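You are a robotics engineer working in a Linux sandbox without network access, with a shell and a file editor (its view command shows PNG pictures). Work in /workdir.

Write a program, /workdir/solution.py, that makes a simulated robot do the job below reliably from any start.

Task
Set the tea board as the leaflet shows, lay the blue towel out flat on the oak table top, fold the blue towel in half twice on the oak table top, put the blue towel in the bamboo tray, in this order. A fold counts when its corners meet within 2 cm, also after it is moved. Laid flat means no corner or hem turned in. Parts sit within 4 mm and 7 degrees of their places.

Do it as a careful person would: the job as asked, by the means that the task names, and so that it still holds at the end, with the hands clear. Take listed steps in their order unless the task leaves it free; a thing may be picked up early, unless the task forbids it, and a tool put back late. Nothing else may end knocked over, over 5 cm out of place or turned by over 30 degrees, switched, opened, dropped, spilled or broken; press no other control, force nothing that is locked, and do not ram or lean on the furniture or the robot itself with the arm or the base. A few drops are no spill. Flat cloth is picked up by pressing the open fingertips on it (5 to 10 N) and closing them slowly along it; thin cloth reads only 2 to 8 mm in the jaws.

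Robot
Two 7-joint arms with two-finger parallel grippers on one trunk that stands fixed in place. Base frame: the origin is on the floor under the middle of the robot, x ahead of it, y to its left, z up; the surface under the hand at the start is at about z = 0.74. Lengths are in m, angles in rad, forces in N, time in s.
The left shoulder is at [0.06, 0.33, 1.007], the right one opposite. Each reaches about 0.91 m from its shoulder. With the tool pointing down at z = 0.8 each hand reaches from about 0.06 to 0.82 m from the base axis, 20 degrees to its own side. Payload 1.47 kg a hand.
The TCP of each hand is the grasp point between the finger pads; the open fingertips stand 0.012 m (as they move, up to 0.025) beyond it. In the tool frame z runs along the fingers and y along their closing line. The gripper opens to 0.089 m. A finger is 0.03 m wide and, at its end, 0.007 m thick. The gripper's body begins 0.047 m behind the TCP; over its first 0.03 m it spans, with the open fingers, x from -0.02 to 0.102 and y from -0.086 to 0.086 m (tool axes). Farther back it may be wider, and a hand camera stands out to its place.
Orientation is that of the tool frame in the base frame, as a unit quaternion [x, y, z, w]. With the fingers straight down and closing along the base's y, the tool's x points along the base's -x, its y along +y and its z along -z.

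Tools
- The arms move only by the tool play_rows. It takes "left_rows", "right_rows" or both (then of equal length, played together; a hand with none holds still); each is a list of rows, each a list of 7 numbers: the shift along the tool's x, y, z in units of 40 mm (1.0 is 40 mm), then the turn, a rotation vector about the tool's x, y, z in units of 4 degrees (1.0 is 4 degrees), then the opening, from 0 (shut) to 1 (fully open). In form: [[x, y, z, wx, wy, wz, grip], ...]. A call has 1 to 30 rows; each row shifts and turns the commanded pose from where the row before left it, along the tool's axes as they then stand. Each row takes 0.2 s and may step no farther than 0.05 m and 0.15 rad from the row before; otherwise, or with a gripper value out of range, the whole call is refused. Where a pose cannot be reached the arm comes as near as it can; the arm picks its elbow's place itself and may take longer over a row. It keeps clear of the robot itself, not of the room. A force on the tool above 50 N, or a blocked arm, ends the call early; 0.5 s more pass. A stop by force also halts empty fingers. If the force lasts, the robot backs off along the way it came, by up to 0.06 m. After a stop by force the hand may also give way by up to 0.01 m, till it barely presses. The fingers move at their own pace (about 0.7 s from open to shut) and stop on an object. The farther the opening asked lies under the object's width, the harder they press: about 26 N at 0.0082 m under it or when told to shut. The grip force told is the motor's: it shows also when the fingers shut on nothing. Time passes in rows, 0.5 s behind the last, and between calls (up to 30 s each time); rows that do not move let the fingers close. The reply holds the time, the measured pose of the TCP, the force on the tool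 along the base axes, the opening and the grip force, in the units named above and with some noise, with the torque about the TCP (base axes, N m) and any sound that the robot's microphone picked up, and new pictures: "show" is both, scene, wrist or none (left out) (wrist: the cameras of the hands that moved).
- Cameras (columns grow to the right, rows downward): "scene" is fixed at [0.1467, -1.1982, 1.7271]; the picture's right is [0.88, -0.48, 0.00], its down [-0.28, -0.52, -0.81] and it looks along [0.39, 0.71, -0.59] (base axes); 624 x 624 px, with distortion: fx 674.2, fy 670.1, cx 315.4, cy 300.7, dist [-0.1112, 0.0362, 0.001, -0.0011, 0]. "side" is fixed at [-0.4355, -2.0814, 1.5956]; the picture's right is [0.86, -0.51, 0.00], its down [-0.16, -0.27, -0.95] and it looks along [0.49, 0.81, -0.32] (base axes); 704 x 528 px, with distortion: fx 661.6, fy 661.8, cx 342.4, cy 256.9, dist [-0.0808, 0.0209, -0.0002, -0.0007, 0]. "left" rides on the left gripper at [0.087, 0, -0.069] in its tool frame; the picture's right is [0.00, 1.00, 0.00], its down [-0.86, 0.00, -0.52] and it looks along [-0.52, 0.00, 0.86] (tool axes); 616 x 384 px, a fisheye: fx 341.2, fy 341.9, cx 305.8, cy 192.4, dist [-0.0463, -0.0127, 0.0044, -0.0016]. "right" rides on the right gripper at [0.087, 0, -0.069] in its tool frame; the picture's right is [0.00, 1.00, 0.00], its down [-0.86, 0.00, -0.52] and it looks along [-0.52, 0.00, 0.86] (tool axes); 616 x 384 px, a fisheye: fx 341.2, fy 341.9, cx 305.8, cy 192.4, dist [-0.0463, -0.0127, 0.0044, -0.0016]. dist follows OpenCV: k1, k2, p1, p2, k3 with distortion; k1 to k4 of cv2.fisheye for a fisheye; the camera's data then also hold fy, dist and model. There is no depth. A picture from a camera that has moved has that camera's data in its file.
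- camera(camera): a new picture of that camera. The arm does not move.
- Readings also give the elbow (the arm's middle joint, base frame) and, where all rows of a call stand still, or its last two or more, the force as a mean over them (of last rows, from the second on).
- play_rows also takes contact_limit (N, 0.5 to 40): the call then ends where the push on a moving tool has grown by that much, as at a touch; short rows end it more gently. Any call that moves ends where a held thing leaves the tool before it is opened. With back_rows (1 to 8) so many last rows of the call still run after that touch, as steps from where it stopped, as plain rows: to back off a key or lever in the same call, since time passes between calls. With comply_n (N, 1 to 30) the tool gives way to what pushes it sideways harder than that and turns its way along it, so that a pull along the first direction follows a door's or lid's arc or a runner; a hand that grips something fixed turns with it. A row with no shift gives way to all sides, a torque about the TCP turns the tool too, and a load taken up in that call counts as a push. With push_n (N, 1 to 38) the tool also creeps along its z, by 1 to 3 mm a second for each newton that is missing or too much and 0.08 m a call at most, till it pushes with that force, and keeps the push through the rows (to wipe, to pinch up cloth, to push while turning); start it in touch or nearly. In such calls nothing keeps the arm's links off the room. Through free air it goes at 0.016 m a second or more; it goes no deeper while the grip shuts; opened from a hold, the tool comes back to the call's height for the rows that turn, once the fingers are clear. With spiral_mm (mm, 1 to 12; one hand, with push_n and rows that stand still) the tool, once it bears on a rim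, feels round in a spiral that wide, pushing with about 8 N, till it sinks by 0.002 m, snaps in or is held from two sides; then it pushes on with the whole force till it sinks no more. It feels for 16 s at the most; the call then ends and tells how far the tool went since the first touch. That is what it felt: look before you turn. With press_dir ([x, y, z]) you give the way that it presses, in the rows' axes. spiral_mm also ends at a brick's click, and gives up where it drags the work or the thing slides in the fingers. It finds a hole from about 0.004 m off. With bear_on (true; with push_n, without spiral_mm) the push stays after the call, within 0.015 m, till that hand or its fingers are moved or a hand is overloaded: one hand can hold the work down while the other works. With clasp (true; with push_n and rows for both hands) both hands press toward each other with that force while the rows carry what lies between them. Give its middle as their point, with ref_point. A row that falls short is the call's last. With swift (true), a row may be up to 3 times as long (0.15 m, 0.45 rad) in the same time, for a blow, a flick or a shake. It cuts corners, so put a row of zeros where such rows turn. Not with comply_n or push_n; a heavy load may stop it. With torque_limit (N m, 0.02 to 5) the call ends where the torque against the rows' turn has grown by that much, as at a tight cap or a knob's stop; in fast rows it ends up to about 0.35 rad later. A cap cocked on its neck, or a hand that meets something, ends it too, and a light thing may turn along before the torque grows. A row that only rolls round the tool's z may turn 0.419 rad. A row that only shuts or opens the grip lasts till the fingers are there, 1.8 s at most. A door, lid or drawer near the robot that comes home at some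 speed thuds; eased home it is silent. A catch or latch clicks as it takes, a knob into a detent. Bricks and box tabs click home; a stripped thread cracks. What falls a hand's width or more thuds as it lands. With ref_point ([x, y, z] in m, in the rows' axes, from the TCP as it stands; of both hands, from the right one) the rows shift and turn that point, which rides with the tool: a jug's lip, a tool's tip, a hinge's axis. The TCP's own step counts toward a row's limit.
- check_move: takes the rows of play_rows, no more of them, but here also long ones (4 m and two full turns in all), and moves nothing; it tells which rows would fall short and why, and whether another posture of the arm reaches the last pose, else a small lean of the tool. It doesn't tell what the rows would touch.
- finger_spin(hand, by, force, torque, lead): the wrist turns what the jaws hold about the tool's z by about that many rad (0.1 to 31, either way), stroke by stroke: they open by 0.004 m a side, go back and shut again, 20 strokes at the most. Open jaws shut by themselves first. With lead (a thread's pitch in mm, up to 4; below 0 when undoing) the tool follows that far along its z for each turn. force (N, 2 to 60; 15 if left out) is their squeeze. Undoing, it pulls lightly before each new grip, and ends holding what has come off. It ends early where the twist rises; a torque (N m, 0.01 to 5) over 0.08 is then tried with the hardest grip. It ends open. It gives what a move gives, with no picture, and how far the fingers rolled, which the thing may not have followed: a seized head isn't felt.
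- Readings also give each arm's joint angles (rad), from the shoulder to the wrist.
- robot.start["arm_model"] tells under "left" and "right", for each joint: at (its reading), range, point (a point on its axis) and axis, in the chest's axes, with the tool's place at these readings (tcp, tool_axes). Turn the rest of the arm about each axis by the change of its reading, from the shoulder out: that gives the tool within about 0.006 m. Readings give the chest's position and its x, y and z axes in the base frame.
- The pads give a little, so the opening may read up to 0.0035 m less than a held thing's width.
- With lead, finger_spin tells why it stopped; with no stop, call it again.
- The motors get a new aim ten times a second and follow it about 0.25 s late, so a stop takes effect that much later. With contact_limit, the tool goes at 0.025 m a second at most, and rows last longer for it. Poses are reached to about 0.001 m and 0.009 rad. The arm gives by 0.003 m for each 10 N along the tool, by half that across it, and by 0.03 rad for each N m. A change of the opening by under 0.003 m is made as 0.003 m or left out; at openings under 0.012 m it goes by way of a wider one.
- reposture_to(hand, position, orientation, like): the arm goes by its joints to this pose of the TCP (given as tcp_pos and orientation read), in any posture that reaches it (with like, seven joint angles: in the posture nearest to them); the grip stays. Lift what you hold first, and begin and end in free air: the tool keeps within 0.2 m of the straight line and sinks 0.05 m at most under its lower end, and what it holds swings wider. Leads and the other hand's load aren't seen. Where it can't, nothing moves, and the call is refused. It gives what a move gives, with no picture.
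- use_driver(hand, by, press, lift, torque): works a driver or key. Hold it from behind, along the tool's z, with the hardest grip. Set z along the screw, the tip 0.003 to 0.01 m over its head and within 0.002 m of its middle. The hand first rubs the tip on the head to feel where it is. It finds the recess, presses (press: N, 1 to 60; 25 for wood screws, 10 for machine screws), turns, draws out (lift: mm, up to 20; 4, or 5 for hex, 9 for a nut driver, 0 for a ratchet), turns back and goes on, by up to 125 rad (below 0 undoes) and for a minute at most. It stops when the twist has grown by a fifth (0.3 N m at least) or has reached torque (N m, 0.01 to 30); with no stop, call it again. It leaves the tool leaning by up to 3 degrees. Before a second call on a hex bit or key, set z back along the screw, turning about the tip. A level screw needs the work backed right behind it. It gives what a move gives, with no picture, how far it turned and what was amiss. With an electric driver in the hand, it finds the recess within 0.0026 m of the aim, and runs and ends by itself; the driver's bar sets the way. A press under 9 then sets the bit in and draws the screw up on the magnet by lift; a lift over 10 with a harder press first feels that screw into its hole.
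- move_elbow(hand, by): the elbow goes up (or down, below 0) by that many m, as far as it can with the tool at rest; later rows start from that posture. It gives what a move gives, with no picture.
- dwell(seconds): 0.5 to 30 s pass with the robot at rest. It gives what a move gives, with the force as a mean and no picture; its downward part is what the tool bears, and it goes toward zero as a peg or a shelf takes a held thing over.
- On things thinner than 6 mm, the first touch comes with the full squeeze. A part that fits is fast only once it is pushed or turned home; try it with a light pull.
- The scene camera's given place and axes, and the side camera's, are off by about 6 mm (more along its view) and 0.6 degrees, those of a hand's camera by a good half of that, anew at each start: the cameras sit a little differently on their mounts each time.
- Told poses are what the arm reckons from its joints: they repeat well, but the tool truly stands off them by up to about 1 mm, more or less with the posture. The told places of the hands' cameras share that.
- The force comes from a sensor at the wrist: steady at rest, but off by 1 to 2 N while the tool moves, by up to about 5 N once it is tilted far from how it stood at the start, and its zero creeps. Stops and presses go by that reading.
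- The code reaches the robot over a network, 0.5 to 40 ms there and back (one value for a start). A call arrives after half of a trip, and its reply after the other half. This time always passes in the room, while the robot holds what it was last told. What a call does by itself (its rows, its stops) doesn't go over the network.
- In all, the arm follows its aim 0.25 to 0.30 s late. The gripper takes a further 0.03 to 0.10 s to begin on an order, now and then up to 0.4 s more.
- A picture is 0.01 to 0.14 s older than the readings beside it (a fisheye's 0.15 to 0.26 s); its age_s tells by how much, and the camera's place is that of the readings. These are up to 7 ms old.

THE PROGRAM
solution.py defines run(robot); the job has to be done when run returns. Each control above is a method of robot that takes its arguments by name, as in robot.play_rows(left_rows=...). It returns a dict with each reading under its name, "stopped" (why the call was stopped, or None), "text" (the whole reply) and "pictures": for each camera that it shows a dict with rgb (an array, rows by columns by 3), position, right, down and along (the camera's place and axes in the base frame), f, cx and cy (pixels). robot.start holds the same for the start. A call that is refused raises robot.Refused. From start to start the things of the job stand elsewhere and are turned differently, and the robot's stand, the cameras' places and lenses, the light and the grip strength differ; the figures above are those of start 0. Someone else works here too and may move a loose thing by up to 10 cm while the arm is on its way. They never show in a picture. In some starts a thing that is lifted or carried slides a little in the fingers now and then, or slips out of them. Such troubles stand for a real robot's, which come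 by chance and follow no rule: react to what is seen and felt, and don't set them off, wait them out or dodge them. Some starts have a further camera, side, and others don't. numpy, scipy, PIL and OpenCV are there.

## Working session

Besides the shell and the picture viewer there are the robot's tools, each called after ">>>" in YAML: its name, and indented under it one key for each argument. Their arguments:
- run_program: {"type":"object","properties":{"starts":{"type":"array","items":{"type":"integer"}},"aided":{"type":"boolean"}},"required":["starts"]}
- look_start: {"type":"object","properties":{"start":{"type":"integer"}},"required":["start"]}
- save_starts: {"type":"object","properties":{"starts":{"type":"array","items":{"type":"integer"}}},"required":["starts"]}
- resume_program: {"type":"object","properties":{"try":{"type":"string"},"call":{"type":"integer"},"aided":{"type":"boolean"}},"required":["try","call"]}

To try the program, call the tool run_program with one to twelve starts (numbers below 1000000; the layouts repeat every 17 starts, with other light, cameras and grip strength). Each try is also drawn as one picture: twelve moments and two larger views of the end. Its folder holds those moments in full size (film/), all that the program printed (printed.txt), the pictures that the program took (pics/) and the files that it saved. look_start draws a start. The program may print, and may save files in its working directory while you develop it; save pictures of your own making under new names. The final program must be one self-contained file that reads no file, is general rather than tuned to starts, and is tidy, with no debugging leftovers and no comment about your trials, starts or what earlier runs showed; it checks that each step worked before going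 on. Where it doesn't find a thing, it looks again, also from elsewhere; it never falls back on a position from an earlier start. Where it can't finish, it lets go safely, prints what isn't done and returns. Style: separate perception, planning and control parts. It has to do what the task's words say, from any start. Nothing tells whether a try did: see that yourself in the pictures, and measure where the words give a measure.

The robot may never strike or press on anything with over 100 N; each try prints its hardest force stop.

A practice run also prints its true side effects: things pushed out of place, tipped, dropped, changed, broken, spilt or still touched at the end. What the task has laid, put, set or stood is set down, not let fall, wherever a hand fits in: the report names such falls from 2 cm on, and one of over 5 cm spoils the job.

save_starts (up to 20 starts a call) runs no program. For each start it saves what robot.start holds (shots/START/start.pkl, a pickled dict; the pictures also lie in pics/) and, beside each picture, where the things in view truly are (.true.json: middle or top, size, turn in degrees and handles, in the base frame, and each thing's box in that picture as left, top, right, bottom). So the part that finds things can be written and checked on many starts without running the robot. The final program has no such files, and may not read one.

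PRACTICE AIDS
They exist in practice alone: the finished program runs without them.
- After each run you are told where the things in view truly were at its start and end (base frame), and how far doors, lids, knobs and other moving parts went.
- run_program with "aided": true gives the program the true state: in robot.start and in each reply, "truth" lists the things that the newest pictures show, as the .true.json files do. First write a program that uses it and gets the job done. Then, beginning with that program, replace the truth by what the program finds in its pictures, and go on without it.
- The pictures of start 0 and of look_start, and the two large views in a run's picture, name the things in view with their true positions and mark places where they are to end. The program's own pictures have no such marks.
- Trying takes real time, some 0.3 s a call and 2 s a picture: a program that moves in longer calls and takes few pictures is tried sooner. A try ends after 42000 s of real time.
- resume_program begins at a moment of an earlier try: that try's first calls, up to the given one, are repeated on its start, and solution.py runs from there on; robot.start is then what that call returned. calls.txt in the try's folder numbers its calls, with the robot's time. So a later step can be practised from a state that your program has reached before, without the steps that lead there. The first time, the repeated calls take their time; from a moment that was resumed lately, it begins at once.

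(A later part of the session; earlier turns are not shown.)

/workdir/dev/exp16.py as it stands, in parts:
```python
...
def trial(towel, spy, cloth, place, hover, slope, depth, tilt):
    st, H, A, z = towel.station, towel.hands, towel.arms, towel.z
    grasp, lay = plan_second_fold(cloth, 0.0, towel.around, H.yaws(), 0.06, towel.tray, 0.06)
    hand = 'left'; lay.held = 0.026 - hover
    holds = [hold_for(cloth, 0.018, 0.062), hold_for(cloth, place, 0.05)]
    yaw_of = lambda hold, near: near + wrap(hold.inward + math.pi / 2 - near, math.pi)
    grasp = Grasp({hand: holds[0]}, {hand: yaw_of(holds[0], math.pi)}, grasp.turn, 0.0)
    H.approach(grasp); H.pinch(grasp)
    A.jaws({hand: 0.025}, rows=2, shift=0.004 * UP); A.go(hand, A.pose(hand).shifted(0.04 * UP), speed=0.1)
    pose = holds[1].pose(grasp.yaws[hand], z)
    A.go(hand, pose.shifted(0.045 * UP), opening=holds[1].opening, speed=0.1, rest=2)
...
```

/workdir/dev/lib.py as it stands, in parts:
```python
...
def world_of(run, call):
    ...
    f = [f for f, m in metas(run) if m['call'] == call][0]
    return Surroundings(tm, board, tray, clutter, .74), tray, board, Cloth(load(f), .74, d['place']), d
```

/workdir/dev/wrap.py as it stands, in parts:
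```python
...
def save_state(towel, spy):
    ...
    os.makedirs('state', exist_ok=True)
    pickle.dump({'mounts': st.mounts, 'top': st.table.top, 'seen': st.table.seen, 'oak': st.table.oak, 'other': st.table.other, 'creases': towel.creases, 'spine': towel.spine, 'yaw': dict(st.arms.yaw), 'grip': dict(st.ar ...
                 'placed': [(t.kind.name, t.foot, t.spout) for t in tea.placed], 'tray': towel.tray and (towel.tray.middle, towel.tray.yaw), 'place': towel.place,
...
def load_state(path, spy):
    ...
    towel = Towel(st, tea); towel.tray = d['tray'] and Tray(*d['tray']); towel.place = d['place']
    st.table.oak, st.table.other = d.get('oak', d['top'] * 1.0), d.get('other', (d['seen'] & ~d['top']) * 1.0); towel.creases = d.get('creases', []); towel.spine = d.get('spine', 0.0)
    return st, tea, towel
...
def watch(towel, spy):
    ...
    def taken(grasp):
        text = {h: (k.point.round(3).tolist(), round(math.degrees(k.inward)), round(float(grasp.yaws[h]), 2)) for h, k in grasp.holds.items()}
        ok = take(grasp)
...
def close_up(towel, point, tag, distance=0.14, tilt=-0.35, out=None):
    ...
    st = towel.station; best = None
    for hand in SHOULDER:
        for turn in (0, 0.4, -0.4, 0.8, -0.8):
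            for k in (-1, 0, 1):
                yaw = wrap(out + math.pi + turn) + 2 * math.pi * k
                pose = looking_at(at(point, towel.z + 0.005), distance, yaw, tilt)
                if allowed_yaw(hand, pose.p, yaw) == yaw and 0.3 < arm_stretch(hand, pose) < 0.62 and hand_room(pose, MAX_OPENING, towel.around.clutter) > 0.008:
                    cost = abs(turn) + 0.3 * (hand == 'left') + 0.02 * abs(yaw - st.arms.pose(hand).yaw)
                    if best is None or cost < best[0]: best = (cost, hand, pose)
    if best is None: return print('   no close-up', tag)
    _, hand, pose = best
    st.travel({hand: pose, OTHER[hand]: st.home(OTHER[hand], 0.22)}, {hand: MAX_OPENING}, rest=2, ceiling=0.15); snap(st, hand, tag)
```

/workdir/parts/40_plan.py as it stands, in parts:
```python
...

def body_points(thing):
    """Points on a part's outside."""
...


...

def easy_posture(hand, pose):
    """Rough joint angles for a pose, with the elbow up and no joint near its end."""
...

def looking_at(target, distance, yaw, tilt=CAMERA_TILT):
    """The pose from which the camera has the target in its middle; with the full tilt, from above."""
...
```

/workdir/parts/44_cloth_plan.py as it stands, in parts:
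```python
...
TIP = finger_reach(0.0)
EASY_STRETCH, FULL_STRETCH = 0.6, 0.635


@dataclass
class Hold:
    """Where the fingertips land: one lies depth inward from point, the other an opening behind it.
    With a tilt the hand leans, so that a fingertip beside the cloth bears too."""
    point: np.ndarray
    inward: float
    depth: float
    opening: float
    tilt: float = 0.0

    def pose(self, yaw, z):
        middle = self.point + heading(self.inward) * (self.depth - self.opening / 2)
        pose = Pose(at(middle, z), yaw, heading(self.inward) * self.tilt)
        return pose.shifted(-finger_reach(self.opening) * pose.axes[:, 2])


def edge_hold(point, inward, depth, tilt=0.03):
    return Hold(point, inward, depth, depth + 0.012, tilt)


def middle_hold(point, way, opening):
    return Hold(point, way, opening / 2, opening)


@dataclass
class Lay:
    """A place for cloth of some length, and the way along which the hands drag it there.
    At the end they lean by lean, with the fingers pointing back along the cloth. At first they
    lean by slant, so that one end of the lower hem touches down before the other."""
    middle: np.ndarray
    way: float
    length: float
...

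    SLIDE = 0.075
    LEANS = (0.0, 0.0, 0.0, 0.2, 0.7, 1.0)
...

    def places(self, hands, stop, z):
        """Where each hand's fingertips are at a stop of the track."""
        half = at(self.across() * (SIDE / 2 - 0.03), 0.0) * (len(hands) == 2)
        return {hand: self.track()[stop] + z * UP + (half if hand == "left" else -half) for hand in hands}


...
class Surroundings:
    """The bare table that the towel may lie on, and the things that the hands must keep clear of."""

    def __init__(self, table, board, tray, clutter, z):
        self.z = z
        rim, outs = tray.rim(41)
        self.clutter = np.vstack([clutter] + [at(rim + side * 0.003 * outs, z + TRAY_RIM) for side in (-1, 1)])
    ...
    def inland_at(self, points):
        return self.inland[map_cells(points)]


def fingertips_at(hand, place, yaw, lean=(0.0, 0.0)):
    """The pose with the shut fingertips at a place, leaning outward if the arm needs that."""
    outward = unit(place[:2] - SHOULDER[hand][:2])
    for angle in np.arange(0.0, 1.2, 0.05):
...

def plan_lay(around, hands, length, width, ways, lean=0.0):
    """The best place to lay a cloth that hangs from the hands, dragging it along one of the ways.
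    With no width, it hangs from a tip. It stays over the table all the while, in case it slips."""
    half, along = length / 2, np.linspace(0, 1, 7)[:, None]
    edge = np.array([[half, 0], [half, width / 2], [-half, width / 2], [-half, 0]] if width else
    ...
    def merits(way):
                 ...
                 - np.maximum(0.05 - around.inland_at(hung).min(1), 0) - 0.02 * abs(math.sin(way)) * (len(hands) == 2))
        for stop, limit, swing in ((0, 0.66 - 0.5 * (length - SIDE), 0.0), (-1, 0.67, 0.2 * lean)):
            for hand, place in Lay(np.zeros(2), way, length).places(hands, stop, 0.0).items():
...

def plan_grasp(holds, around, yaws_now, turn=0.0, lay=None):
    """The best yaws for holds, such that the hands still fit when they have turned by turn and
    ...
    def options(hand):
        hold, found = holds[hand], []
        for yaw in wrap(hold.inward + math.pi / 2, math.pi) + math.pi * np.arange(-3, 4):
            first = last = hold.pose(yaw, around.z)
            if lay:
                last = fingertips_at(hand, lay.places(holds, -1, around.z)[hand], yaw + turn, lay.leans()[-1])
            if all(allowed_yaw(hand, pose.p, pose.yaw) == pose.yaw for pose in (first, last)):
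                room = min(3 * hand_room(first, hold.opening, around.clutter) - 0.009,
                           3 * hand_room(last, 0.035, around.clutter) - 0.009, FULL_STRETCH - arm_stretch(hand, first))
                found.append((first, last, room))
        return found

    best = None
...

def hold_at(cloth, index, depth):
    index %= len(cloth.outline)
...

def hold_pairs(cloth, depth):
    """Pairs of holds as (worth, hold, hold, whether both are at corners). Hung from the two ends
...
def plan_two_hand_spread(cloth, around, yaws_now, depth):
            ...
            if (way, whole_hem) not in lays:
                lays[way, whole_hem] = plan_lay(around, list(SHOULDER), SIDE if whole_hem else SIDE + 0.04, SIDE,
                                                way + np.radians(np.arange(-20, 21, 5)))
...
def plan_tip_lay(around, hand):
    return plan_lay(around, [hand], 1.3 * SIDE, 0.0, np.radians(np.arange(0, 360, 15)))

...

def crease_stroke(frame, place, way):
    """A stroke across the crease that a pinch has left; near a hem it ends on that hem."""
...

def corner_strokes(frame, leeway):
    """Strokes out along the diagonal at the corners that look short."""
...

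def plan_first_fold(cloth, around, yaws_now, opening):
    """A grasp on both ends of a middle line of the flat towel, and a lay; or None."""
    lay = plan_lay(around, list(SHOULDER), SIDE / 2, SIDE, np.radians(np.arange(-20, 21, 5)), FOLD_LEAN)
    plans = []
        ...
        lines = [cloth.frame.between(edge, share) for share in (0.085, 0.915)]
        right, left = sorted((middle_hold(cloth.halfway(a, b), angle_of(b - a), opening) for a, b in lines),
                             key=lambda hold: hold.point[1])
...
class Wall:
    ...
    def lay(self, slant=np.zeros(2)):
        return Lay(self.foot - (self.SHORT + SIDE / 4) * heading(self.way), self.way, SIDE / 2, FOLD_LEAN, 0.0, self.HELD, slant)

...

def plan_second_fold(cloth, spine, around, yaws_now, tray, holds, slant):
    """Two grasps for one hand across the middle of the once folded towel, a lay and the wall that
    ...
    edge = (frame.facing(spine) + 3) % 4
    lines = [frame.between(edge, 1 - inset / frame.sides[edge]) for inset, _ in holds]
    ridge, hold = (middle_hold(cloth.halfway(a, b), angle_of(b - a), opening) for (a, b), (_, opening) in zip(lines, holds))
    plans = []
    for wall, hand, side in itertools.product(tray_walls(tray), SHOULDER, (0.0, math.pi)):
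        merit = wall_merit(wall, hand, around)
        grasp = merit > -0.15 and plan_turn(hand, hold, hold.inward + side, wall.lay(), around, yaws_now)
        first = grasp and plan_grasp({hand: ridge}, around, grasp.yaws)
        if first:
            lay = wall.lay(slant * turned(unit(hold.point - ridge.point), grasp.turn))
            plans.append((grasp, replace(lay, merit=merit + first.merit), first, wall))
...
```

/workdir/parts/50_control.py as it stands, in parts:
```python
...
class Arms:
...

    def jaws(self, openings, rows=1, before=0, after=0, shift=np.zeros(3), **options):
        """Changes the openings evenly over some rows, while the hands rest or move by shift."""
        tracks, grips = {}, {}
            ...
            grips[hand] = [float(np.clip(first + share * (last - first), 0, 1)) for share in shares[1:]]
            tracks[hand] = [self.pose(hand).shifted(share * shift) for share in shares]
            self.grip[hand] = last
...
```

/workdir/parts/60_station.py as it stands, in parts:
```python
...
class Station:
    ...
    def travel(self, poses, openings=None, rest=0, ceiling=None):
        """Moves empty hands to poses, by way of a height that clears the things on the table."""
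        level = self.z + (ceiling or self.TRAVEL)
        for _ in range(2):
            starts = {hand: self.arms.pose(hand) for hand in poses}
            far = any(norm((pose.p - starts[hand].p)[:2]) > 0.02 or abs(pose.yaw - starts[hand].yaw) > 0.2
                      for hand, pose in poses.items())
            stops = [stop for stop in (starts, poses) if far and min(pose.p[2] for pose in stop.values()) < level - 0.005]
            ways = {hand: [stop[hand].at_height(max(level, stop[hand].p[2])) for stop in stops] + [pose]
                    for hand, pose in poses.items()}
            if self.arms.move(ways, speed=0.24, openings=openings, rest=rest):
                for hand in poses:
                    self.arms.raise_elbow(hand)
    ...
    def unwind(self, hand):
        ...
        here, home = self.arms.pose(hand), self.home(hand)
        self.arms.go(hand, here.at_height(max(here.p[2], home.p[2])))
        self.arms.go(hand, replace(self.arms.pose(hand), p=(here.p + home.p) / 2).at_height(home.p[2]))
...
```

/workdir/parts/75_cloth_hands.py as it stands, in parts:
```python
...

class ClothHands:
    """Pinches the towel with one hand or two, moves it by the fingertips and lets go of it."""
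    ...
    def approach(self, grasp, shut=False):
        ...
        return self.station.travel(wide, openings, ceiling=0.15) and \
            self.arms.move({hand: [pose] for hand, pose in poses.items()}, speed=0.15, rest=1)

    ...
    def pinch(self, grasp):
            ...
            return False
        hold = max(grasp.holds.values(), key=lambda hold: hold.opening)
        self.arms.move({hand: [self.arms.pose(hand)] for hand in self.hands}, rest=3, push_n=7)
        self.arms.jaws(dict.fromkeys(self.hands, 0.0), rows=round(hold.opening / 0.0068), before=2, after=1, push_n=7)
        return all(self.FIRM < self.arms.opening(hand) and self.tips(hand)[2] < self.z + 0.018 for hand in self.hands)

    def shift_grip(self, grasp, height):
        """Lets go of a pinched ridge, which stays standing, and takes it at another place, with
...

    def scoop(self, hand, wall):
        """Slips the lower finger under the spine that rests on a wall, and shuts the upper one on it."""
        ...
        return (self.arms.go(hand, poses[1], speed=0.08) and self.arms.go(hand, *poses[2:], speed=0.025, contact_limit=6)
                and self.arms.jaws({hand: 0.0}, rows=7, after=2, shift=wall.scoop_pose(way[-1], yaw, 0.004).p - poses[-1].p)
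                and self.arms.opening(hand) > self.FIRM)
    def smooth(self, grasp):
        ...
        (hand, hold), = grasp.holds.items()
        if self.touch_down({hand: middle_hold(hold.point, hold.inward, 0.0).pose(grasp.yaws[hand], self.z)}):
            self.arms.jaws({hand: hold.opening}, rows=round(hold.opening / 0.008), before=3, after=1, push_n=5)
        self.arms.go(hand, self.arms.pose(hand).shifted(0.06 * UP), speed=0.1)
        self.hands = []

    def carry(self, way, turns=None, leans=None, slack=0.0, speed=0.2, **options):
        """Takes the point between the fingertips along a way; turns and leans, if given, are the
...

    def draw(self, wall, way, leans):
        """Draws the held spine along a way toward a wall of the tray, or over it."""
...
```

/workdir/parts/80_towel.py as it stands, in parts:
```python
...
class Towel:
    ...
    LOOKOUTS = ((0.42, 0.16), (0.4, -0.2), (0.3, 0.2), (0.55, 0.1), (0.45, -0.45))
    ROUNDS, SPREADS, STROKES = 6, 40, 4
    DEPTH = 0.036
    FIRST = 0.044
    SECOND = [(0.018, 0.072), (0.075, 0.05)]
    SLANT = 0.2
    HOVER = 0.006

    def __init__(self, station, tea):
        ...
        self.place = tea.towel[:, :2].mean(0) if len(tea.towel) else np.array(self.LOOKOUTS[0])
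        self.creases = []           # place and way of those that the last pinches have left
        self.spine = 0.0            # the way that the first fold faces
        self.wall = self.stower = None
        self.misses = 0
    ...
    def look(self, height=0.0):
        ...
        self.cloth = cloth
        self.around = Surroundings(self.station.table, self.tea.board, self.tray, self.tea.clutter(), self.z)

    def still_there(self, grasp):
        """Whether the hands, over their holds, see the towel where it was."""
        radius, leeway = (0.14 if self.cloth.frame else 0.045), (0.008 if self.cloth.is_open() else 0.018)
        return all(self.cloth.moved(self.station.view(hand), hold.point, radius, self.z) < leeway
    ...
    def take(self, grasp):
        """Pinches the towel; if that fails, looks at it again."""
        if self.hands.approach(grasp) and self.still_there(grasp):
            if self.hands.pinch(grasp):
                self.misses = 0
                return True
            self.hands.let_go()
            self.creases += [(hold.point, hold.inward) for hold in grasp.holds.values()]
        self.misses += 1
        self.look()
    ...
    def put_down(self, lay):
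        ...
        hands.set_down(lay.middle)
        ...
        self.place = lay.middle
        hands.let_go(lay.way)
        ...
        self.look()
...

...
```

```bash
cd /workdir; cp -r parts /tmp/parts_028; mkdir -p old; cp -r parts old/parts_028; python3 - <<'E'
import re
p='parts/44_cloth_plan.py'; s=open(p).read()
def rep(a,b,cnt=1):
    global s
    assert s.count(a)>=1,(a,s.count(a))
    if cnt==1: assert s.count(a)==1,(a,s.count(a))
    s=s.replace(a,b)
a=s.index('@dataclass\nclass Hold'); b=s.index('    SLIDE = 0.075')
s=s[:a]+'''@dataclass
class Hold:
    """Where the open fingertips land: to either side of a point, along a way."""
    point: np.ndarray
    way: float
    opening: float

    def pose(self, yaw, z):
        return Pose(at(self.point, z + finger_reach(self.opening)), yaw)


def hem_hold(point, inward, opening):
    """A hold just inside the outline. It raises a ridge, and leaves a flap for the outer finger to draw it flat by."""
    return Hold(point + (0.011 + opening / 2) * heading(inward), inward, opening)


@dataclass
class Lay:
    """A place for cloth of some length, and the way along which the hands drag it there.
    At the end they lean by lean, with the fingers pointing back along the cloth. At first they
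    lean by slant, so that one end of the lower hem touches down before the other."""
    length: float
    held: float             # of the length, in and beyond the jaws
    lean: float
    onward: float = 0.0     # how far the hands go on along the table afterward
    middle: np.ndarray = field(default_factory=lambda: np.zeros(2))
    way: float = 0.0
    slant: np.ndarray = field(default_factory=lambda: np.zeros(2))
    merit: float = 0.0

'''+s[b:]
rep('''    def places(self, hands, stop, z):
        """Where each hand's fingertips are at a stop of the track."""
        half = at(self.across() * (SIDE / 2 - 0.03), 0.0) * (len(hands) == 2)
        return {hand: self.track()[stop] + z * UP + (half if hand == "left" else -half) for hand in hands}
''','''    def ends(self, hand, hands, z):
        """Where one of the hands has its fingertips at first, and at the very last."""
        aside = self.across() * math.copysign(SIDE / 2 - 0.03, SHOULDER[hand][1]) * (len(hands) == 2)
        return self.track()[[0, -1]] + at([aside, aside + self.onward * heading(self.way)], z)
''')
rep('''    """The bare table that the towel may lie on, and the things that the hands must keep clear of."""

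    def __init__(self, table, board, tray, clutter, z):
        self.z = z
''','''    """The bare table that the towel may lie on, the things that the hands must keep clear of,
    and the places that a hand has failed to get to."""

    def __init__(self, table, board, tray, clutter, z, barred):
        self.z, self.barred = z, barred
''')
rep('''        return self.inland[map_cells(points)]

''','''        return self.inland[map_cells(points)]

    def is_barred(self, hand, point):
        return any(hand == other and norm(point - place) < 0.02 for other, place in self.barred)

''')
rep('''def plan_lay(around, hands, length, width, ways, lean=0.0):
    """The best place to lay a cloth that hangs from the hands, dragging it along one of the ways.
    With no width, it hangs from a tip. It stays over the table all the while, in case it slips."""
    half, along = length / 2, np.linspace(0, 1, 7)[:, None]''','''def plan_lay(around, hands, lay, width, ways):
    """The lay at its best place and along the best of the ways; or None. With no width, the cloth
    hangs from a tip. It stays over the table all the while, in case it slips."""
    half, along = lay.length / 2, np.linspace(0, 1, 7)[:, None]''')
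a=s.index('        for stop, limit, swing in ((0, 0.66'); b=s.index('def plan_grasp')
s=s[:a]+'''        for hand in SHOULDER:
            merit -= 0.5 * (np.linalg.norm(middles - SHOULDER[hand][:2], axis=1) - 0.62).clip(0)
        for hand in hands:
            ends = replace(lay, way=way).ends(hand, hands, 0.0)
            for place, limit, swing in zip(ends, (0.66 - 0.5 * (lay.length - SIDE), 0.67), (0.0, 0.2 * lay.lean)):
                reach = np.linalg.norm(middles + place[:2] + swing * heading(way) - SHOULDER[hand][:2], axis=1)
                merit -= np.maximum(reach - limit, NEAREST + swing - reach).clip(0) + 0.02 * reach / len(hands)
        return merit

    def hands_fit(placed):
        return all(max(hand_room(fingertips_at(hand, placed.ends(hand, hands, around.z)[1], placed.way + side, placed.leans()[-1]),
                                 0.04, around.clutter) for side in (-math.pi / 2, math.pi / 2)) > 0.009 for hand in hands)

    table = np.array([merits(way) for way in ways])
    ranked = zip(*np.unravel_index(np.argsort(-table, axis=None)[:3000:6], table.shape))
    return next(filter(hands_fit, (replace(lay, middle=middles[j], way=ways[i], merit=table[i, j]) for i, j in ranked)), None)


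'''+s[b:]
rep('''        for yaw in wrap(hold.inward + math.pi / 2, math.pi) + math.pi * np.arange(-3, 4):
            first = last = hold.pose(yaw, around.z)
            if lay:
                last = fingertips_at(hand, lay.places(holds, -1, around.z)[hand], yaw + turn, lay.leans()[-1])
            if all(allowed_yaw(hand, pose.p, pose.yaw) == pose.yaw for pose in (first, last)):
                room = min(3 * hand_room(first, hold.opening, around.clutter) - 0.009,
                           3 * hand_room(last, 0.035, around.clutter) - 0.009, FULL_STRETCH - arm_stretch(hand, first))
                found.append((first, last, room))
        return found
''','''        for yaw in wrap(hold.way + math.pi / 2, math.pi) + math.pi * np.arange(-3, 4):
            first = last = hold.pose(yaw, around.z)
            if lay:
                last = fingertips_at(hand, lay.ends(hand, holds, around.z)[1], yaw + turn, lay.leans()[-1])
            if wrist_allows(hand, first) and wrist_allows(hand, last) and not around.is_barred(hand, hold.point):
                room = min(3 * hand_room(first, hold.opening, around.clutter) - 0.009,
                           3 * hand_room(last, 0.04, around.clutter) - 0.009,
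                           FULL_STRETCH - arm_stretch(hand, first), norm(hold.point - SHOULDER[hand][:2]) - NEAREST + 0.02)
                found.append((first, last, room))
        return found
''')
rep('EASY_STRETCH, FULL_STRETCH = 0.6, 0.635\n','NEAREST = 0.22              # that a hand on the table should come to its shoulder\n')
a=s.index('def hold_at'); b=s.index('def hold_pairs')
s=s[:a]+'''SPREAD_LEAN = [0.0]
INSETS = [(0.022, 1.0), (0.036, 0.7), (0.052, 0.4)]


def spread_lay(length):
    return Lay(length, 0.044, SPREAD_LEAN[0], onward=0.038)


def hold_at(cloth, index, opening):
    return hem_hold(cloth.outline[index], angle_of(cloth.inward[index]), opening)


def corner_holds(cloth, corner, side, opening):
    """Holds on one side of a corner (0 is the counterclockwise one), each with its worth."""
    inward = angle_of(corner.sides[side]) + (math.pi / 2, -math.pi / 2)[side]
    for inset, worth in INSETS:
        distances = np.linalg.norm(cloth.outline - corner.point - (inset + 0.4 * corner.missing) * corner.sides[side], axis=1)
        index = np.argmin(distances)
        if inset < 0.03 or (distances[index] < 0.005 and cloth.inward[index] @ heading(inward) > 0.92):
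            yield hem_hold(cloth.outline[index], inward, opening), worth


'''+s[b:]
s=re.sub(r'(cloth|side|index|0|1|yaws_now), depth\)',r'\1, opening)',s)
rep('''plan_lay(around, list(SHOULDER), SIDE if whole_hem else SIDE + 0.04, SIDE,''','''plan_lay(around, list(SHOULDER), spread_lay(SIDE if whole_hem else SIDE + 0.04), SIDE,''')
rep('plan_lay(around, [hand], 1.3 * SIDE, 0.0,','plan_lay(around, [hand], spread_lay(1.3 * SIDE), 0.0,')
a=s.index('def crease_stroke'); b=s.index('def corner_strokes')
s=s[:a]+s[b:]
rep('middle_hold(','Hold(',0)
rep('plan_lay(around, list(SHOULDER), SIDE / 2, SIDE, np.radians(np.arange(-20, 21, 5)), FOLD_LEAN)','plan_lay(around, list(SHOULDER), Lay(SIDE / 2, 0.028, FOLD_LEAN), SIDE, np.radians(np.arange(-20, 21, 5)))')
rep('def plan_first_fold(cloth, around, yaws_now, opening):','def plan_first_fold(cloth, around, yaws_now):')
rep('angle_of(b - a), opening) for a, b in lines),','angle_of(b - a), 0.044) for a, b in lines),')
rep('''        return Lay(self.foot - (self.SHORT + SIDE / 4) * heading(self.way), self.way, SIDE / 2, FOLD_LEAN, 0.0, self.HELD, slant)''',
'''        middle = self.foot - (self.SHORT + SIDE / 4) * heading(self.way)
        return Lay(SIDE / 2, self.HELD, FOLD_LEAN, middle=middle, way=self.way, slant=slant)''')
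rep('def plan_second_fold(cloth, spine, around, yaws_now, tray, holds, slant):','def plan_second_fold(cloth, spine, around, yaws_now, tray):')
rep('''    lines = [frame.between(edge, 1 - inset / frame.sides[edge]) for inset, _ in holds]
    ridge, hold = (Hold(cloth.halfway(a, b), angle_of(b - a), opening) for (a, b), (_, opening) in zip(lines, holds))
''','''    lines = [frame.between(edge, 1 - inset / frame.sides[edge]) for inset in (0.018, 0.075)]
    ridge, hold = (Hold(cloth.halfway(a, b), angle_of(b - a), opening) for (a, b), opening in zip(lines, (0.072, 0.05)))
''')
rep('hold.inward + side','hold.way + side')
rep('wall.lay(slant * turned','wall.lay(0.2 * turned')
open(p,'w').write(s)

p='parts/40_plan.py'; s=open(p).read()
rep('''def easy_posture(hand, pose):''','''def wrist_allows(hand, pose):
    """Leaning uses up some of the last joint's range."""
    low, high = yaw_range(hand, pose.p)
    return low <= pose.yaw - norm(pose.lean) and pose.yaw + norm(pose.lean) <= high


def easy_posture(hand, pose):''')
rep('''def looking_at(''','''def within_reach(hand, pose):
    """The pose, drawn in toward the shoulder if the arm would be too straight there."""
    for _ in range(3):
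        pose = pose.shifted(at(unit(SHOULDER[hand][:2] - pose.p[:2]), 0.0) * max(0.0, arm_stretch(hand, pose) - FULL_STRETCH))
    return pose


def looking_at(''')
rep('''def body_points(thing):''','''EASY_STRETCH, FULL_STRETCH = 0.6, 0.635


def body_points(thing):''')
open(p,'w').write(s)

p='parts/60_station.py'; s=open(p).read()
rep('''        level = self.z + (ceiling or self.TRAVEL)
''','''        level = self.z + (ceiling or self.TRAVEL)
        for hand in filter(self.arms.wound_up, poses):
            self.unwind(hand)
''')
rep('''            ways = {hand: [stop[hand].at_height(max(level, stop[hand].p[2])) for stop in stops] + [pose]
                    for hand, pose in poses.items()}
''','''            ways = {hand: [stop[hand].at_height(max(level, stop[hand].p[2])) for stop in stops] + [pose]
                    for hand, pose in poses.items()}
            ways = {hand: [within_reach(hand, pose) for pose in way] for hand, way in ways.items()}
''')
rep('self.arms.go(hand, here.at_height(max(here.p[2], home.p[2])))','self.arms.go(hand, within_reach(hand, here.at_height(max(here.p[2], self.z + self.TRAVEL))))')
open(p,'w').write(s)

p='parts/50_control.py'; s=open(p).read()
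rep('''shift=np.zeros(3), **options):
        """Changes the openings evenly over some rows, while the hands rest or move by shift."""''','''shifts=None, **options):
        """Changes the openings evenly over some rows, while the hands rest or move by their shifts."""''')
rep('shifted(share * shift) for share','shifted(share * (shifts[hand] if shifts else 0.0)) for share')
open(p,'w').write(s)

p='parts/75_cloth_hands.py'; s=open(p).read()
rep('''            self.arms.move({hand: [pose] for hand, pose in poses.items()}, speed=0.15, rest=1)''','''            self.arms.move({hand: [within_reach(hand, pose)] for hand, pose in poses.items()}, speed=0.15, rest=1)''')
a=s.index('        hold = max(grasp.holds.values()'); b=s.index('        return all(self.FIRM <')
s=s[:a]+'''        opening = max(hold.opening for hold in grasp.holds.values())
        self.arms.jaws(dict.fromkeys(self.hands, 0.0), rows=round(opening / 0.0068), before=6, after=1, push_n=7)
'''+s[b:]
a=s.index('    def shift_grip'); b=s.index('    def scoop')
s=s[:a]+'''    def shift_grip(self, grasp):
        """Lets go of a pinched ridge, which stays standing, and takes it at another place, just over the table."""
        (hand, hold), = grasp.holds.items()
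        pose = hold.pose(grasp.yaws[hand], self.z)
        self.arms.jaws({hand: 0.025}, rows=2, shifts={hand: 0.004 * UP})
        self.arms.go(hand, self.arms.pose(hand).shifted(0.04 * UP), speed=0.1)
        return (self.arms.go(hand, pose.shifted(0.045 * UP), opening=hold.opening, speed=0.1, rest=1)
                and self.arms.go(hand, pose.shifted(0.006 * UP), speed=0.05)
                and self.arms.jaws({hand: 0.0}, rows=6, after=2) and self.arms.opening(hand) > self.FIRM)

'''+s[b:]
rep('shift=wall.scoop_pose(way[-1], yaw, 0.004).p - poses[-1].p)','shifts={hand: wall.scoop_pose(way[-1], yaw, 0.004).p - poses[-1].p})')
rep('middle_hold(hold.point, hold.inward, 0.0)','replace(hold, opening=0.0)')
rep('''    def draw(self, wall''','''    def draw_flat(self, lay):
        """Presses the held ridge on the table and opens the jaws, which draws it flat. The hands
        go on meanwhile, so that the fingers behind don't push the cloth back."""
        ahead = at(heading(lay.way), 0.0)
        if not self.carry([at(self.middle(), self.z + 0.006) + 0.008 * ahead], speed=0.03):
            return False
        lines = {hand: self.arms.pose(hand).axes[:, 1] for hand in self.hands}
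        self.arms.jaws(dict.fromkeys(self.hands, 0.045), rows=7, before=5, after=1, push_n=PUSH[0],
                       shifts={hand: (lay.onward - 0.008) * (line @ ahead) * line for hand, line in lines.items()})
        self.lift_off()
        return True

    def lift_off(self):
        self.arms.move({hand: [self.arms.pose(hand).shifted(0.06 * UP)] for hand in self.hands}, speed=0.1)
        self.hands = []

    def draw(self, wall''')
rep('''        self.arms.go(hand, self.arms.pose(hand).shifted(0.06 * UP), speed=0.1)
        self.hands = []

    def carry''','''        self.lift_off()

    def carry''')
rep('class ClothHands:','PUSH = [5]\n\n\nclass ClothHands:')
open(p,'w').write(s)

p='parts/80_towel.py'; s=open(p).read()
rep('''    DEPTH = 0.036
    FIRST = 0.044
    SECOND = [(0.018, 0.072), (0.075, 0.05)]
    SLANT = 0.2
    HOVER = 0.006
''','')
rep('''        self.creases = []           # place and way of those that the last pinches have left
''','''        self.barred = []            # hands and the places that they have failed to get to
''')
rep('self.wall = self.stower = None','self.wall = self.stower = self.stow_yaw = None')
rep('self.tea.clutter(), self.z)','self.tea.clutter(), self.z, self.barred)')
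rep('(0.14 if self.cloth.frame else 0.045)','(0.14 if self.cloth.frame else 0.06)')
rep('''        if self.hands.approach(grasp) and self.still_there(grasp):
            if self.hands.pinch(grasp):
                self.misses = 0
                return True
            self.hands.let_go()
            self.creases += [(hold.point, hold.inward) for hold in grasp.holds.values()]
''','''        if not self.hands.approach(grasp):
            self.barred += [(hand, hold.point) for hand, hold in grasp.holds.items()]
        elif self.still_there(grasp):
            if self.hands.pinch(grasp):
                self.misses, self.barred = 0, []
                return True
            self.hands.let_go()
''')
rep('''        self.creases = [(hands.tips(hand)[:2], lay.way + math.pi) for hand in hands.hands]
''','')
rep('''        depth = self.DEPTH + 0.007 * (self.misses % 3)''','''        opening = 0.042 + 0.01 * (self.misses % 3)''')
rep('self.hands.yaws(), depth)','self.hands.yaws(), opening)')
rep('''        if not self.take(plan[0]):
            return False
        self.hang_and_lay(*plan, speed=0.2, taut=len(plan[0].holds) == 2)
        self.put_down(plan[1])
        self.look()
''','''        grasp, lay = plan
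        if not self.take(grasp):
            return False
        self.place = lay.middle
        if not (self.hang_and_lay(grasp, lay, speed=0.2, taut=len(grasp.holds) == 2) and self.hands.draw_flat(lay)):
            self.put_down(lay)
        self.look()
''')
rep('''        strokes = [crease_stroke(self.cloth.frame, *crease) for crease in self.creases] + corner_strokes(self.cloth.frame, leeway)
        for stroke in strokes:
            self.creases = self.creases[1:]
''','''        for stroke in corner_strokes(self.cloth.frame, leeway):
''')
rep('(0.5 if cloth.area > 0.8 * SIDE ** 2 else 1.0)','np.interp(cloth.area / SIDE ** 2, (0.7, 0.9), (1.0, 0.25))')
rep('strokes, leeway = 0, min(0.0105, leeway + 0.001 * cloth.is_open())','strokes = 0')
rep('self.cloth.is_open() and not self.creases and plan_first_fold(self.cloth, self.around, self.hands.yaws(), self.FIRST)','self.cloth.is_open() and plan_first_fold(self.cloth, self.around, self.hands.yaws())')
rep('''plan_second_fold(
                self.cloth, self.spine, self.around, self.hands.yaws(), self.tray, self.SECOND, self.SLANT)''','''plan_second_fold(self.cloth, self.spine, self.around, self.hands.yaws(), self.tray)''')
rep('shift_grip(grasp, self.HOVER)','shift_grip(grasp)')
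rep('ROUNDS, SPREADS, STROKES = 6, 40, 4','ROUNDS, SPREADS, STROKES = 6, 40, 2')
open(p,'w').write(s)
E
grep -n "depth\|inward" parts/44_cloth_plan.py | head -30; sed -i 's/k\.inward/k.way/g' dev/wrap.py; sed -i "s/'creases': towel.creases, //; s/towel.creases = d.get('creases', \[\]); //" dev/wrap.py; sed -i "s/clutter, .74), tray/clutter, .74, []), tray/" dev/lib.py
cat > dev/exp19.py <<'E'
def run(robot):
    spy = Spy(robot); st = Station(spy); spy.station = st
    tea = TeaSet(st); mock = 'mock' in os.getcwd()
    try:
        if mock: MOCK_TEA(tea)
        else: tea.run()
        print('RESULT', tea_errors(spy.truth), 'real', time.time() - T0)
        spy.cloth = True
        towel = Towel(st, tea); watch(towel, spy); H = towel.hands
        k = START // 17; S = {'skip': 0 if mock else 3, 'n': 0, 'held': None}
        INSETS[:] = [[(0.022, 1.0), (0.036, 0.7), (0.052, 0.4)], [(0.045, 1.0), (0.034, 0.7), (0.022, 0.4)]][k % 2]
        print('VARIANT', INSETS[0][0])
        look, smooth, flat, lay_anew, draw_flat = towel.look, towel.smooth, Cloth.is_flat, towel.lay_anew, H.draw_flat
        def limited(*a):
            if time.time() - T0 > 4500: raise Unfinished('time')
            return look(*a)
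        towel.look = limited
        towel.smooth = lambda *a: S['skip'] <= 0 and smooth(*a)
        towel_flat = lambda c, *a: flat(c, *a) and (S['skip'] <= 0 or not a)
        Cloth.is_flat = towel_flat
        def drawn(lay):
            r = draw_flat(lay); S['held'] = lay; print('    draw_flat', r, 'call', spy.n, towel_text(spy)); return r
        H.draw_flat = drawn
        def anew(*a):
            S['n'] += 1; S['held'] = None; SPREAD_LEAN[0] = [0.0, 0.45][(S['n'] + k // 2) % 2]
            print('LAY', S['n'], 'lean', SPREAD_LEAN[0]); towel.stage = 's' if towel.cloth.area > 0.6 * SIDE ** 2 else ''
            r = lay_anew(*a); towel.stage = ''
            if r and towel.cloth.frame and towel.cloth.area > 0.9 * SIDE ** 2:
                S['skip'] -= 1; F = towel.cloth.frame
                if S['held'] and S['skip'] >= 0:
                    e = F.facing(S['held'].way)
                    for j in (e, (e + 1) % 4): close_up(towel, F.corners[j] + 0.03 * unit(F.corners.mean(0) - F.corners[j]), 'scorner', tilt=-0.35, out=angle_of(F.corners[j] - F.corners[(2 * e + 1 - j) % 4]))
            return r
        towel.lay_anew = anew
        def after(name, tag):
            f = getattr(H, name)
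            def g(*a, **kw):
                r = f(*a, **kw)
                if towel.stage: [snap(st, h, towel.stage + tag) for h in H.hands]
                return r
            setattr(H, name, g)
        towel.stage = ''
        after('pinch', 'pinched'); after('shift_grip', 'shifted'); after('lay_down', 'laid')
        towel.look()
        for rnd in range(1 if mock else 4):
            towel.spread(); print('SPREAD call', spy.n, towel_text(spy))
            towel.stage = '1'; ok = towel.fold_once(); towel.stage = ''
            print('FOLD1', ok, worst(spy, True), 'call', spy.n, 'misfit %.1f' % (1000 * towel.cloth.misfit(SIDE, SIDE / 2)), towel_text(spy))
            if ok:
                towel.stage = '2'; ok = towel.fold_again(); towel.stage = ''
                print('FOLD2', ok, worst(spy), 'call', spy.n, 'misfit %.1f' % (1000 * towel.cloth.misfit(SIDE / 2, SIDE / 2)), towel_text(spy))
            if ok:
                ok = towel.stow()
                print('STOWED', ok, worst(spy), 'call', spy.n, 'misfit %.1f' % (1000 * towel.cloth.misfit(SIDE / 2, SIDE / 2)), towel_text(spy))
            if time.time() - T0 > 3300 or mock: break
            towel.loosen()
    except Exception as e:
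        print(traceback.format_exc() if not isinstance(e, Unfinished) else ''); print('FAILED', repr(e))
    print('real', time.time() - T0)
E
./build.sh dev/exp19.py; time python3 dev/mock.py 0
```

```text
19:def hem_hold(point, inward, opening):
21:    return Hold(point + (0.011 + opening / 2) * heading(inward), inward, opening)
201:    return hem_hold(cloth.outline[index], angle_of(cloth.inward[index]), opening)
206:    inward = angle_of(corner.sides[side]) + (math.pi / 2, -math.pi / 2)[side]
210:        if inset < 0.03 or (distances[index] < 0.005 and cloth.inward[index] @ heading(inward) > 0.92):
211:            yield hem_hold(cloth.outline[index], inward, opening), worth
308:    inwards = [unit(frame.corners.mean(0) - corner) for corner in frame.corners]
309:    return [Hold(corner + 0.048 * inward, angle_of(inward), 0.08)
310:            for corner, inward, gap in zip(frame.corners, inwards, frame.gaps) if gap > leeway]
2370 solution.py
RESULT pot 221.5 z0.740 t0 yaw-91 | ser 268.8 z0.740 t0 | lid 165.5 z0.740 t0 | cup 279.2 z0.740 t0 | cup 254.3 z0.740 t0 | cup 240.6 z0.740 t0 | cup 195.4 z0.740 t0 real
VARIANT 0.022
LOOK call 4 t 7 real 0 area 0.23 whole 1 open 0 flat 0 sides [156 156 132 132] gaps [15 17 16  2] rag 13 |
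LAY 1 lean 0.45
    still_there True
    pinch True {'right': 0.002} call 9
  TAKE True turn 0.09 merit 0.030 {'right': ([0.521, 0.082], -45, -2.36)}
    hang True lay [ 0.5   -0.105] way 90 merit -0.023
    lay_down True
    draw_flat True call 14
LOOK call 16 t 32 real 1 area 0.42 whole 1 open 0 flat 0  |
LAY 2 lean 0.0
    still_there True
    pinch True {'right': 0.002, 'left': 0.002} call 23
  TAKE True turn 0.28 merit 0.013 {'right': ([0.523, -0.095], 166, -4.96), 'left': ([0.586, 0.128], -193, 1.34)}
    hang True lay [ 0.58  -0.025] way 0 merit -0.116
    lay_down True
    draw_flat True call 29
LOOK call 31 t 63 real 3 area 0.70 whole 1 open 0 flat 0 sides [293 203 292 206] gaps [1 0 1 1] rag 2 |
LAY 3 lean 0.45
    still_there True
    pinch True {'right': 0.002, 'left': 0.002} call 38
   SNAP spinched pics/010_right.png 0.002
   SNAP spinched pics/011_left.png 0.002
  TAKE True turn -0.01 merit 0.029 {'right': ([0.445, -0.123], 4, -4.65), 'left': ([0.444, 0.124], 0, 1.57)}
    hang True lay [ 0.53 -0.02] way 180 merit -0.169
    lay_down True
   SNAP slaid pics/012_right.png 0.002
   SNAP slaid pics/013_left.png 0.002
    draw_flat True call 48
LOOK call 50 t 94 real 3 area 0.99 whole 1 open 1 flat 1 sides [293 294 292 292] gaps [1 2 1 2] rag 2 |
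SPREAD call 50
    still_there True
    pinch True {'right': 0.002, 'left': 0.002} call 57
   SNAP 1pinched pics/017_right.png 0.002
   SNAP 1pinched pics/018_left.png 0.002
  TAKE True turn 0.09 merit 0.029 {'right': ([0.51, -0.141], 0, -4.71), 'left': ([0.511, 0.102], 0, 1.57)}
    hang True lay [ 0.53  -0.045] way 5 merit -0.045
    lay_down True
   SNAP 1laid pics/019_right.png 0.002
   SNAP 1laid pics/020_left.png 0.002
LOOK call 67 t 120 real 4 area 0.50 whole 1 open 0 flat 0 sides [292 146 291 146] gaps [2 1 3 1] rag 2 |
FOLD1 True 0.0 call 67 misfit 3.6
    still_there True
    pinch True {'left': 0.002} call 72
   SNAP 2pinched pics/023_left.png 0.002
  TAKE True turn 0.00 merit 0.030 {'left': ([0.587, -0.06], 95, 3.23)}
    shift_grip True {'left': 0.002} call 78
   SNAP 2shifted pics/024_left.png 0.002
    hang True lay [0.48  0.034] way 90 merit 0.030
    lay_down True
   SNAP 2laid pics/025_left.png 0.002
    draw True
LOOK call 87 t 152 real 5 area 0.25 whole 1 open 0 flat 0 sides [145 145 145 146] gaps [2 1 1 2] rag 2 |
FOLD2 True 0.0 call 87 misfit 2.0
    scoop True {'left': 0.002} call 92
    draw True
LOOK call 97 t 172 real 5 area 0.24 whole 1 open 0 flat 0 sides [144 144 144 143] gaps [3 1 1 2] rag 2 |
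STOWED True 0.0 call 97 misfit 4.0
real 4.914827108383179

real	0m5.467s
user	0m5.379s
sys	0m0.188s
```

```bash
cd /workdir; for s in 1 2 3 8 11 13 16; do echo == $s; python3 dev/mock.py $s x | cut -c1-100 | tr '\n' ';'; echo; done
```

```text
== 1
    hang True lay [ 0.46  -0.005] way 239 merit -0.025;    hang True lay [0.47 0.03] way 180 merit -0.083;    hang True lay [0.49  0.035] way 185 merit -0.129;    hang True lay [0.5   0.035] way 0 merit -0.042;FOLD1 True 0.0 call 66 misfit 4.0;    hang True lay [0.43  0.084] way 90 merit 0.030;FOLD2 True 0.0 call 86 misfit 2.4;STOWED True 0.0 call 96 misfit 3.5;;
== 2
    hang True lay [ 0.37 -0.01] way 239 merit -0.021;    hang True lay [0.4  0.02] way 180 merit -0.044;    hang True lay [0.42 0.03] way 0 merit -0.083;    hang True lay [0.4   0.015] way 0 merit -0.019;FOLD1 True 0.0 call 66 misfit 4.0;    hang True lay [0.33  0.084] way 90 merit 0.030;FOLD2 True 0.0 call 86 misfit 2.0;STOWED True 0.0 call 96 misfit 5.1;;
== 3
    hang True lay [0.4  0.18] way 225 merit -0.018;    hang True lay [0.41 0.2 ] way 180 merit -0.130;    hang True lay [0.42  0.205] way 0 merit -0.288;    hang True lay [0.43 0.2 ] way 0 merit -0.098;FOLD1 True 0.0 call 66 misfit 4.0;    hang True lay [0.33  0.234] way 90 merit 0.030;FOLD2 True 0.0 call 86 misfit 2.0;STOWED True 0.0 call 96 misfit 4.3;;
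== 8
    hang True lay [ 0.41  -0.105] way 75 merit -0.019;    hang True lay [ 0.44  -0.045] way 180 merit -0.020;    hang True lay [ 0.46  -0.035] way 185 merit -0.105;    hang True lay [ 0.45  -0.045] way 0 merit -0.018;FOLD1 True 0.0 call 65 misfit 4.0;    hang True lay [0.38  0.034] way 90 merit 0.030;FOLD2 True 0.0 call 85 misfit 2.1;STOWED True 0.0 call 95 misfit 5.4;;
== 11
    hang True lay [ 0.37 -0.01] way 239 merit -0.021;    hang True lay [0.4   0.025] way 180 merit -0.048;    hang True lay [0.41 0.03] way 0 merit -0.136;    hang True lay [0.4  0.02] way 0 merit -0.021;FOLD1 True 0.0 call 66 misfit 4.7;    hang True lay [0.33  0.084] way 90 merit 0.030;FOLD2 True 0.0 call 86 misfit 2.0;STOWED True 0.0 call 96 misfit 5.1;;
== 13
    hang True lay [ 0.52 -0.01] way 239 merit -0.025;    hang True lay [0.52 0.  ] way 180 merit -0.160;    hang True lay [0.52 0.  ] way 180 merit -0.158;    hang True lay [0.53 0.  ] way 0 merit -0.035;FOLD1 True 0.0 call 66 misfit 4.0;    hang True lay [0.48  0.084] way 90 merit 0.030;FOLD2 True 0.0 call 86 misfit 2.0;STOWED True 0.0 call 96 misfit 4.8;;
== 16
    hang True lay [ 0.47 -0.01] way 239 merit -0.024;    hang True lay [0.47  0.015] way 180 merit -0.065;    hang True lay [0.49  0.015] way 180 merit -0.113;    hang True lay [0.5   0.015] way 0 merit -0.022;FOLD1 True 0.0 call 66 misfit 4.0;    hang True lay [0.43  0.084] way 90 merit 0.030;FOLD2 True 0.0 call 86 misfit 2.4;STOWED True 0.0 call 96 misfit 3.5;;
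```

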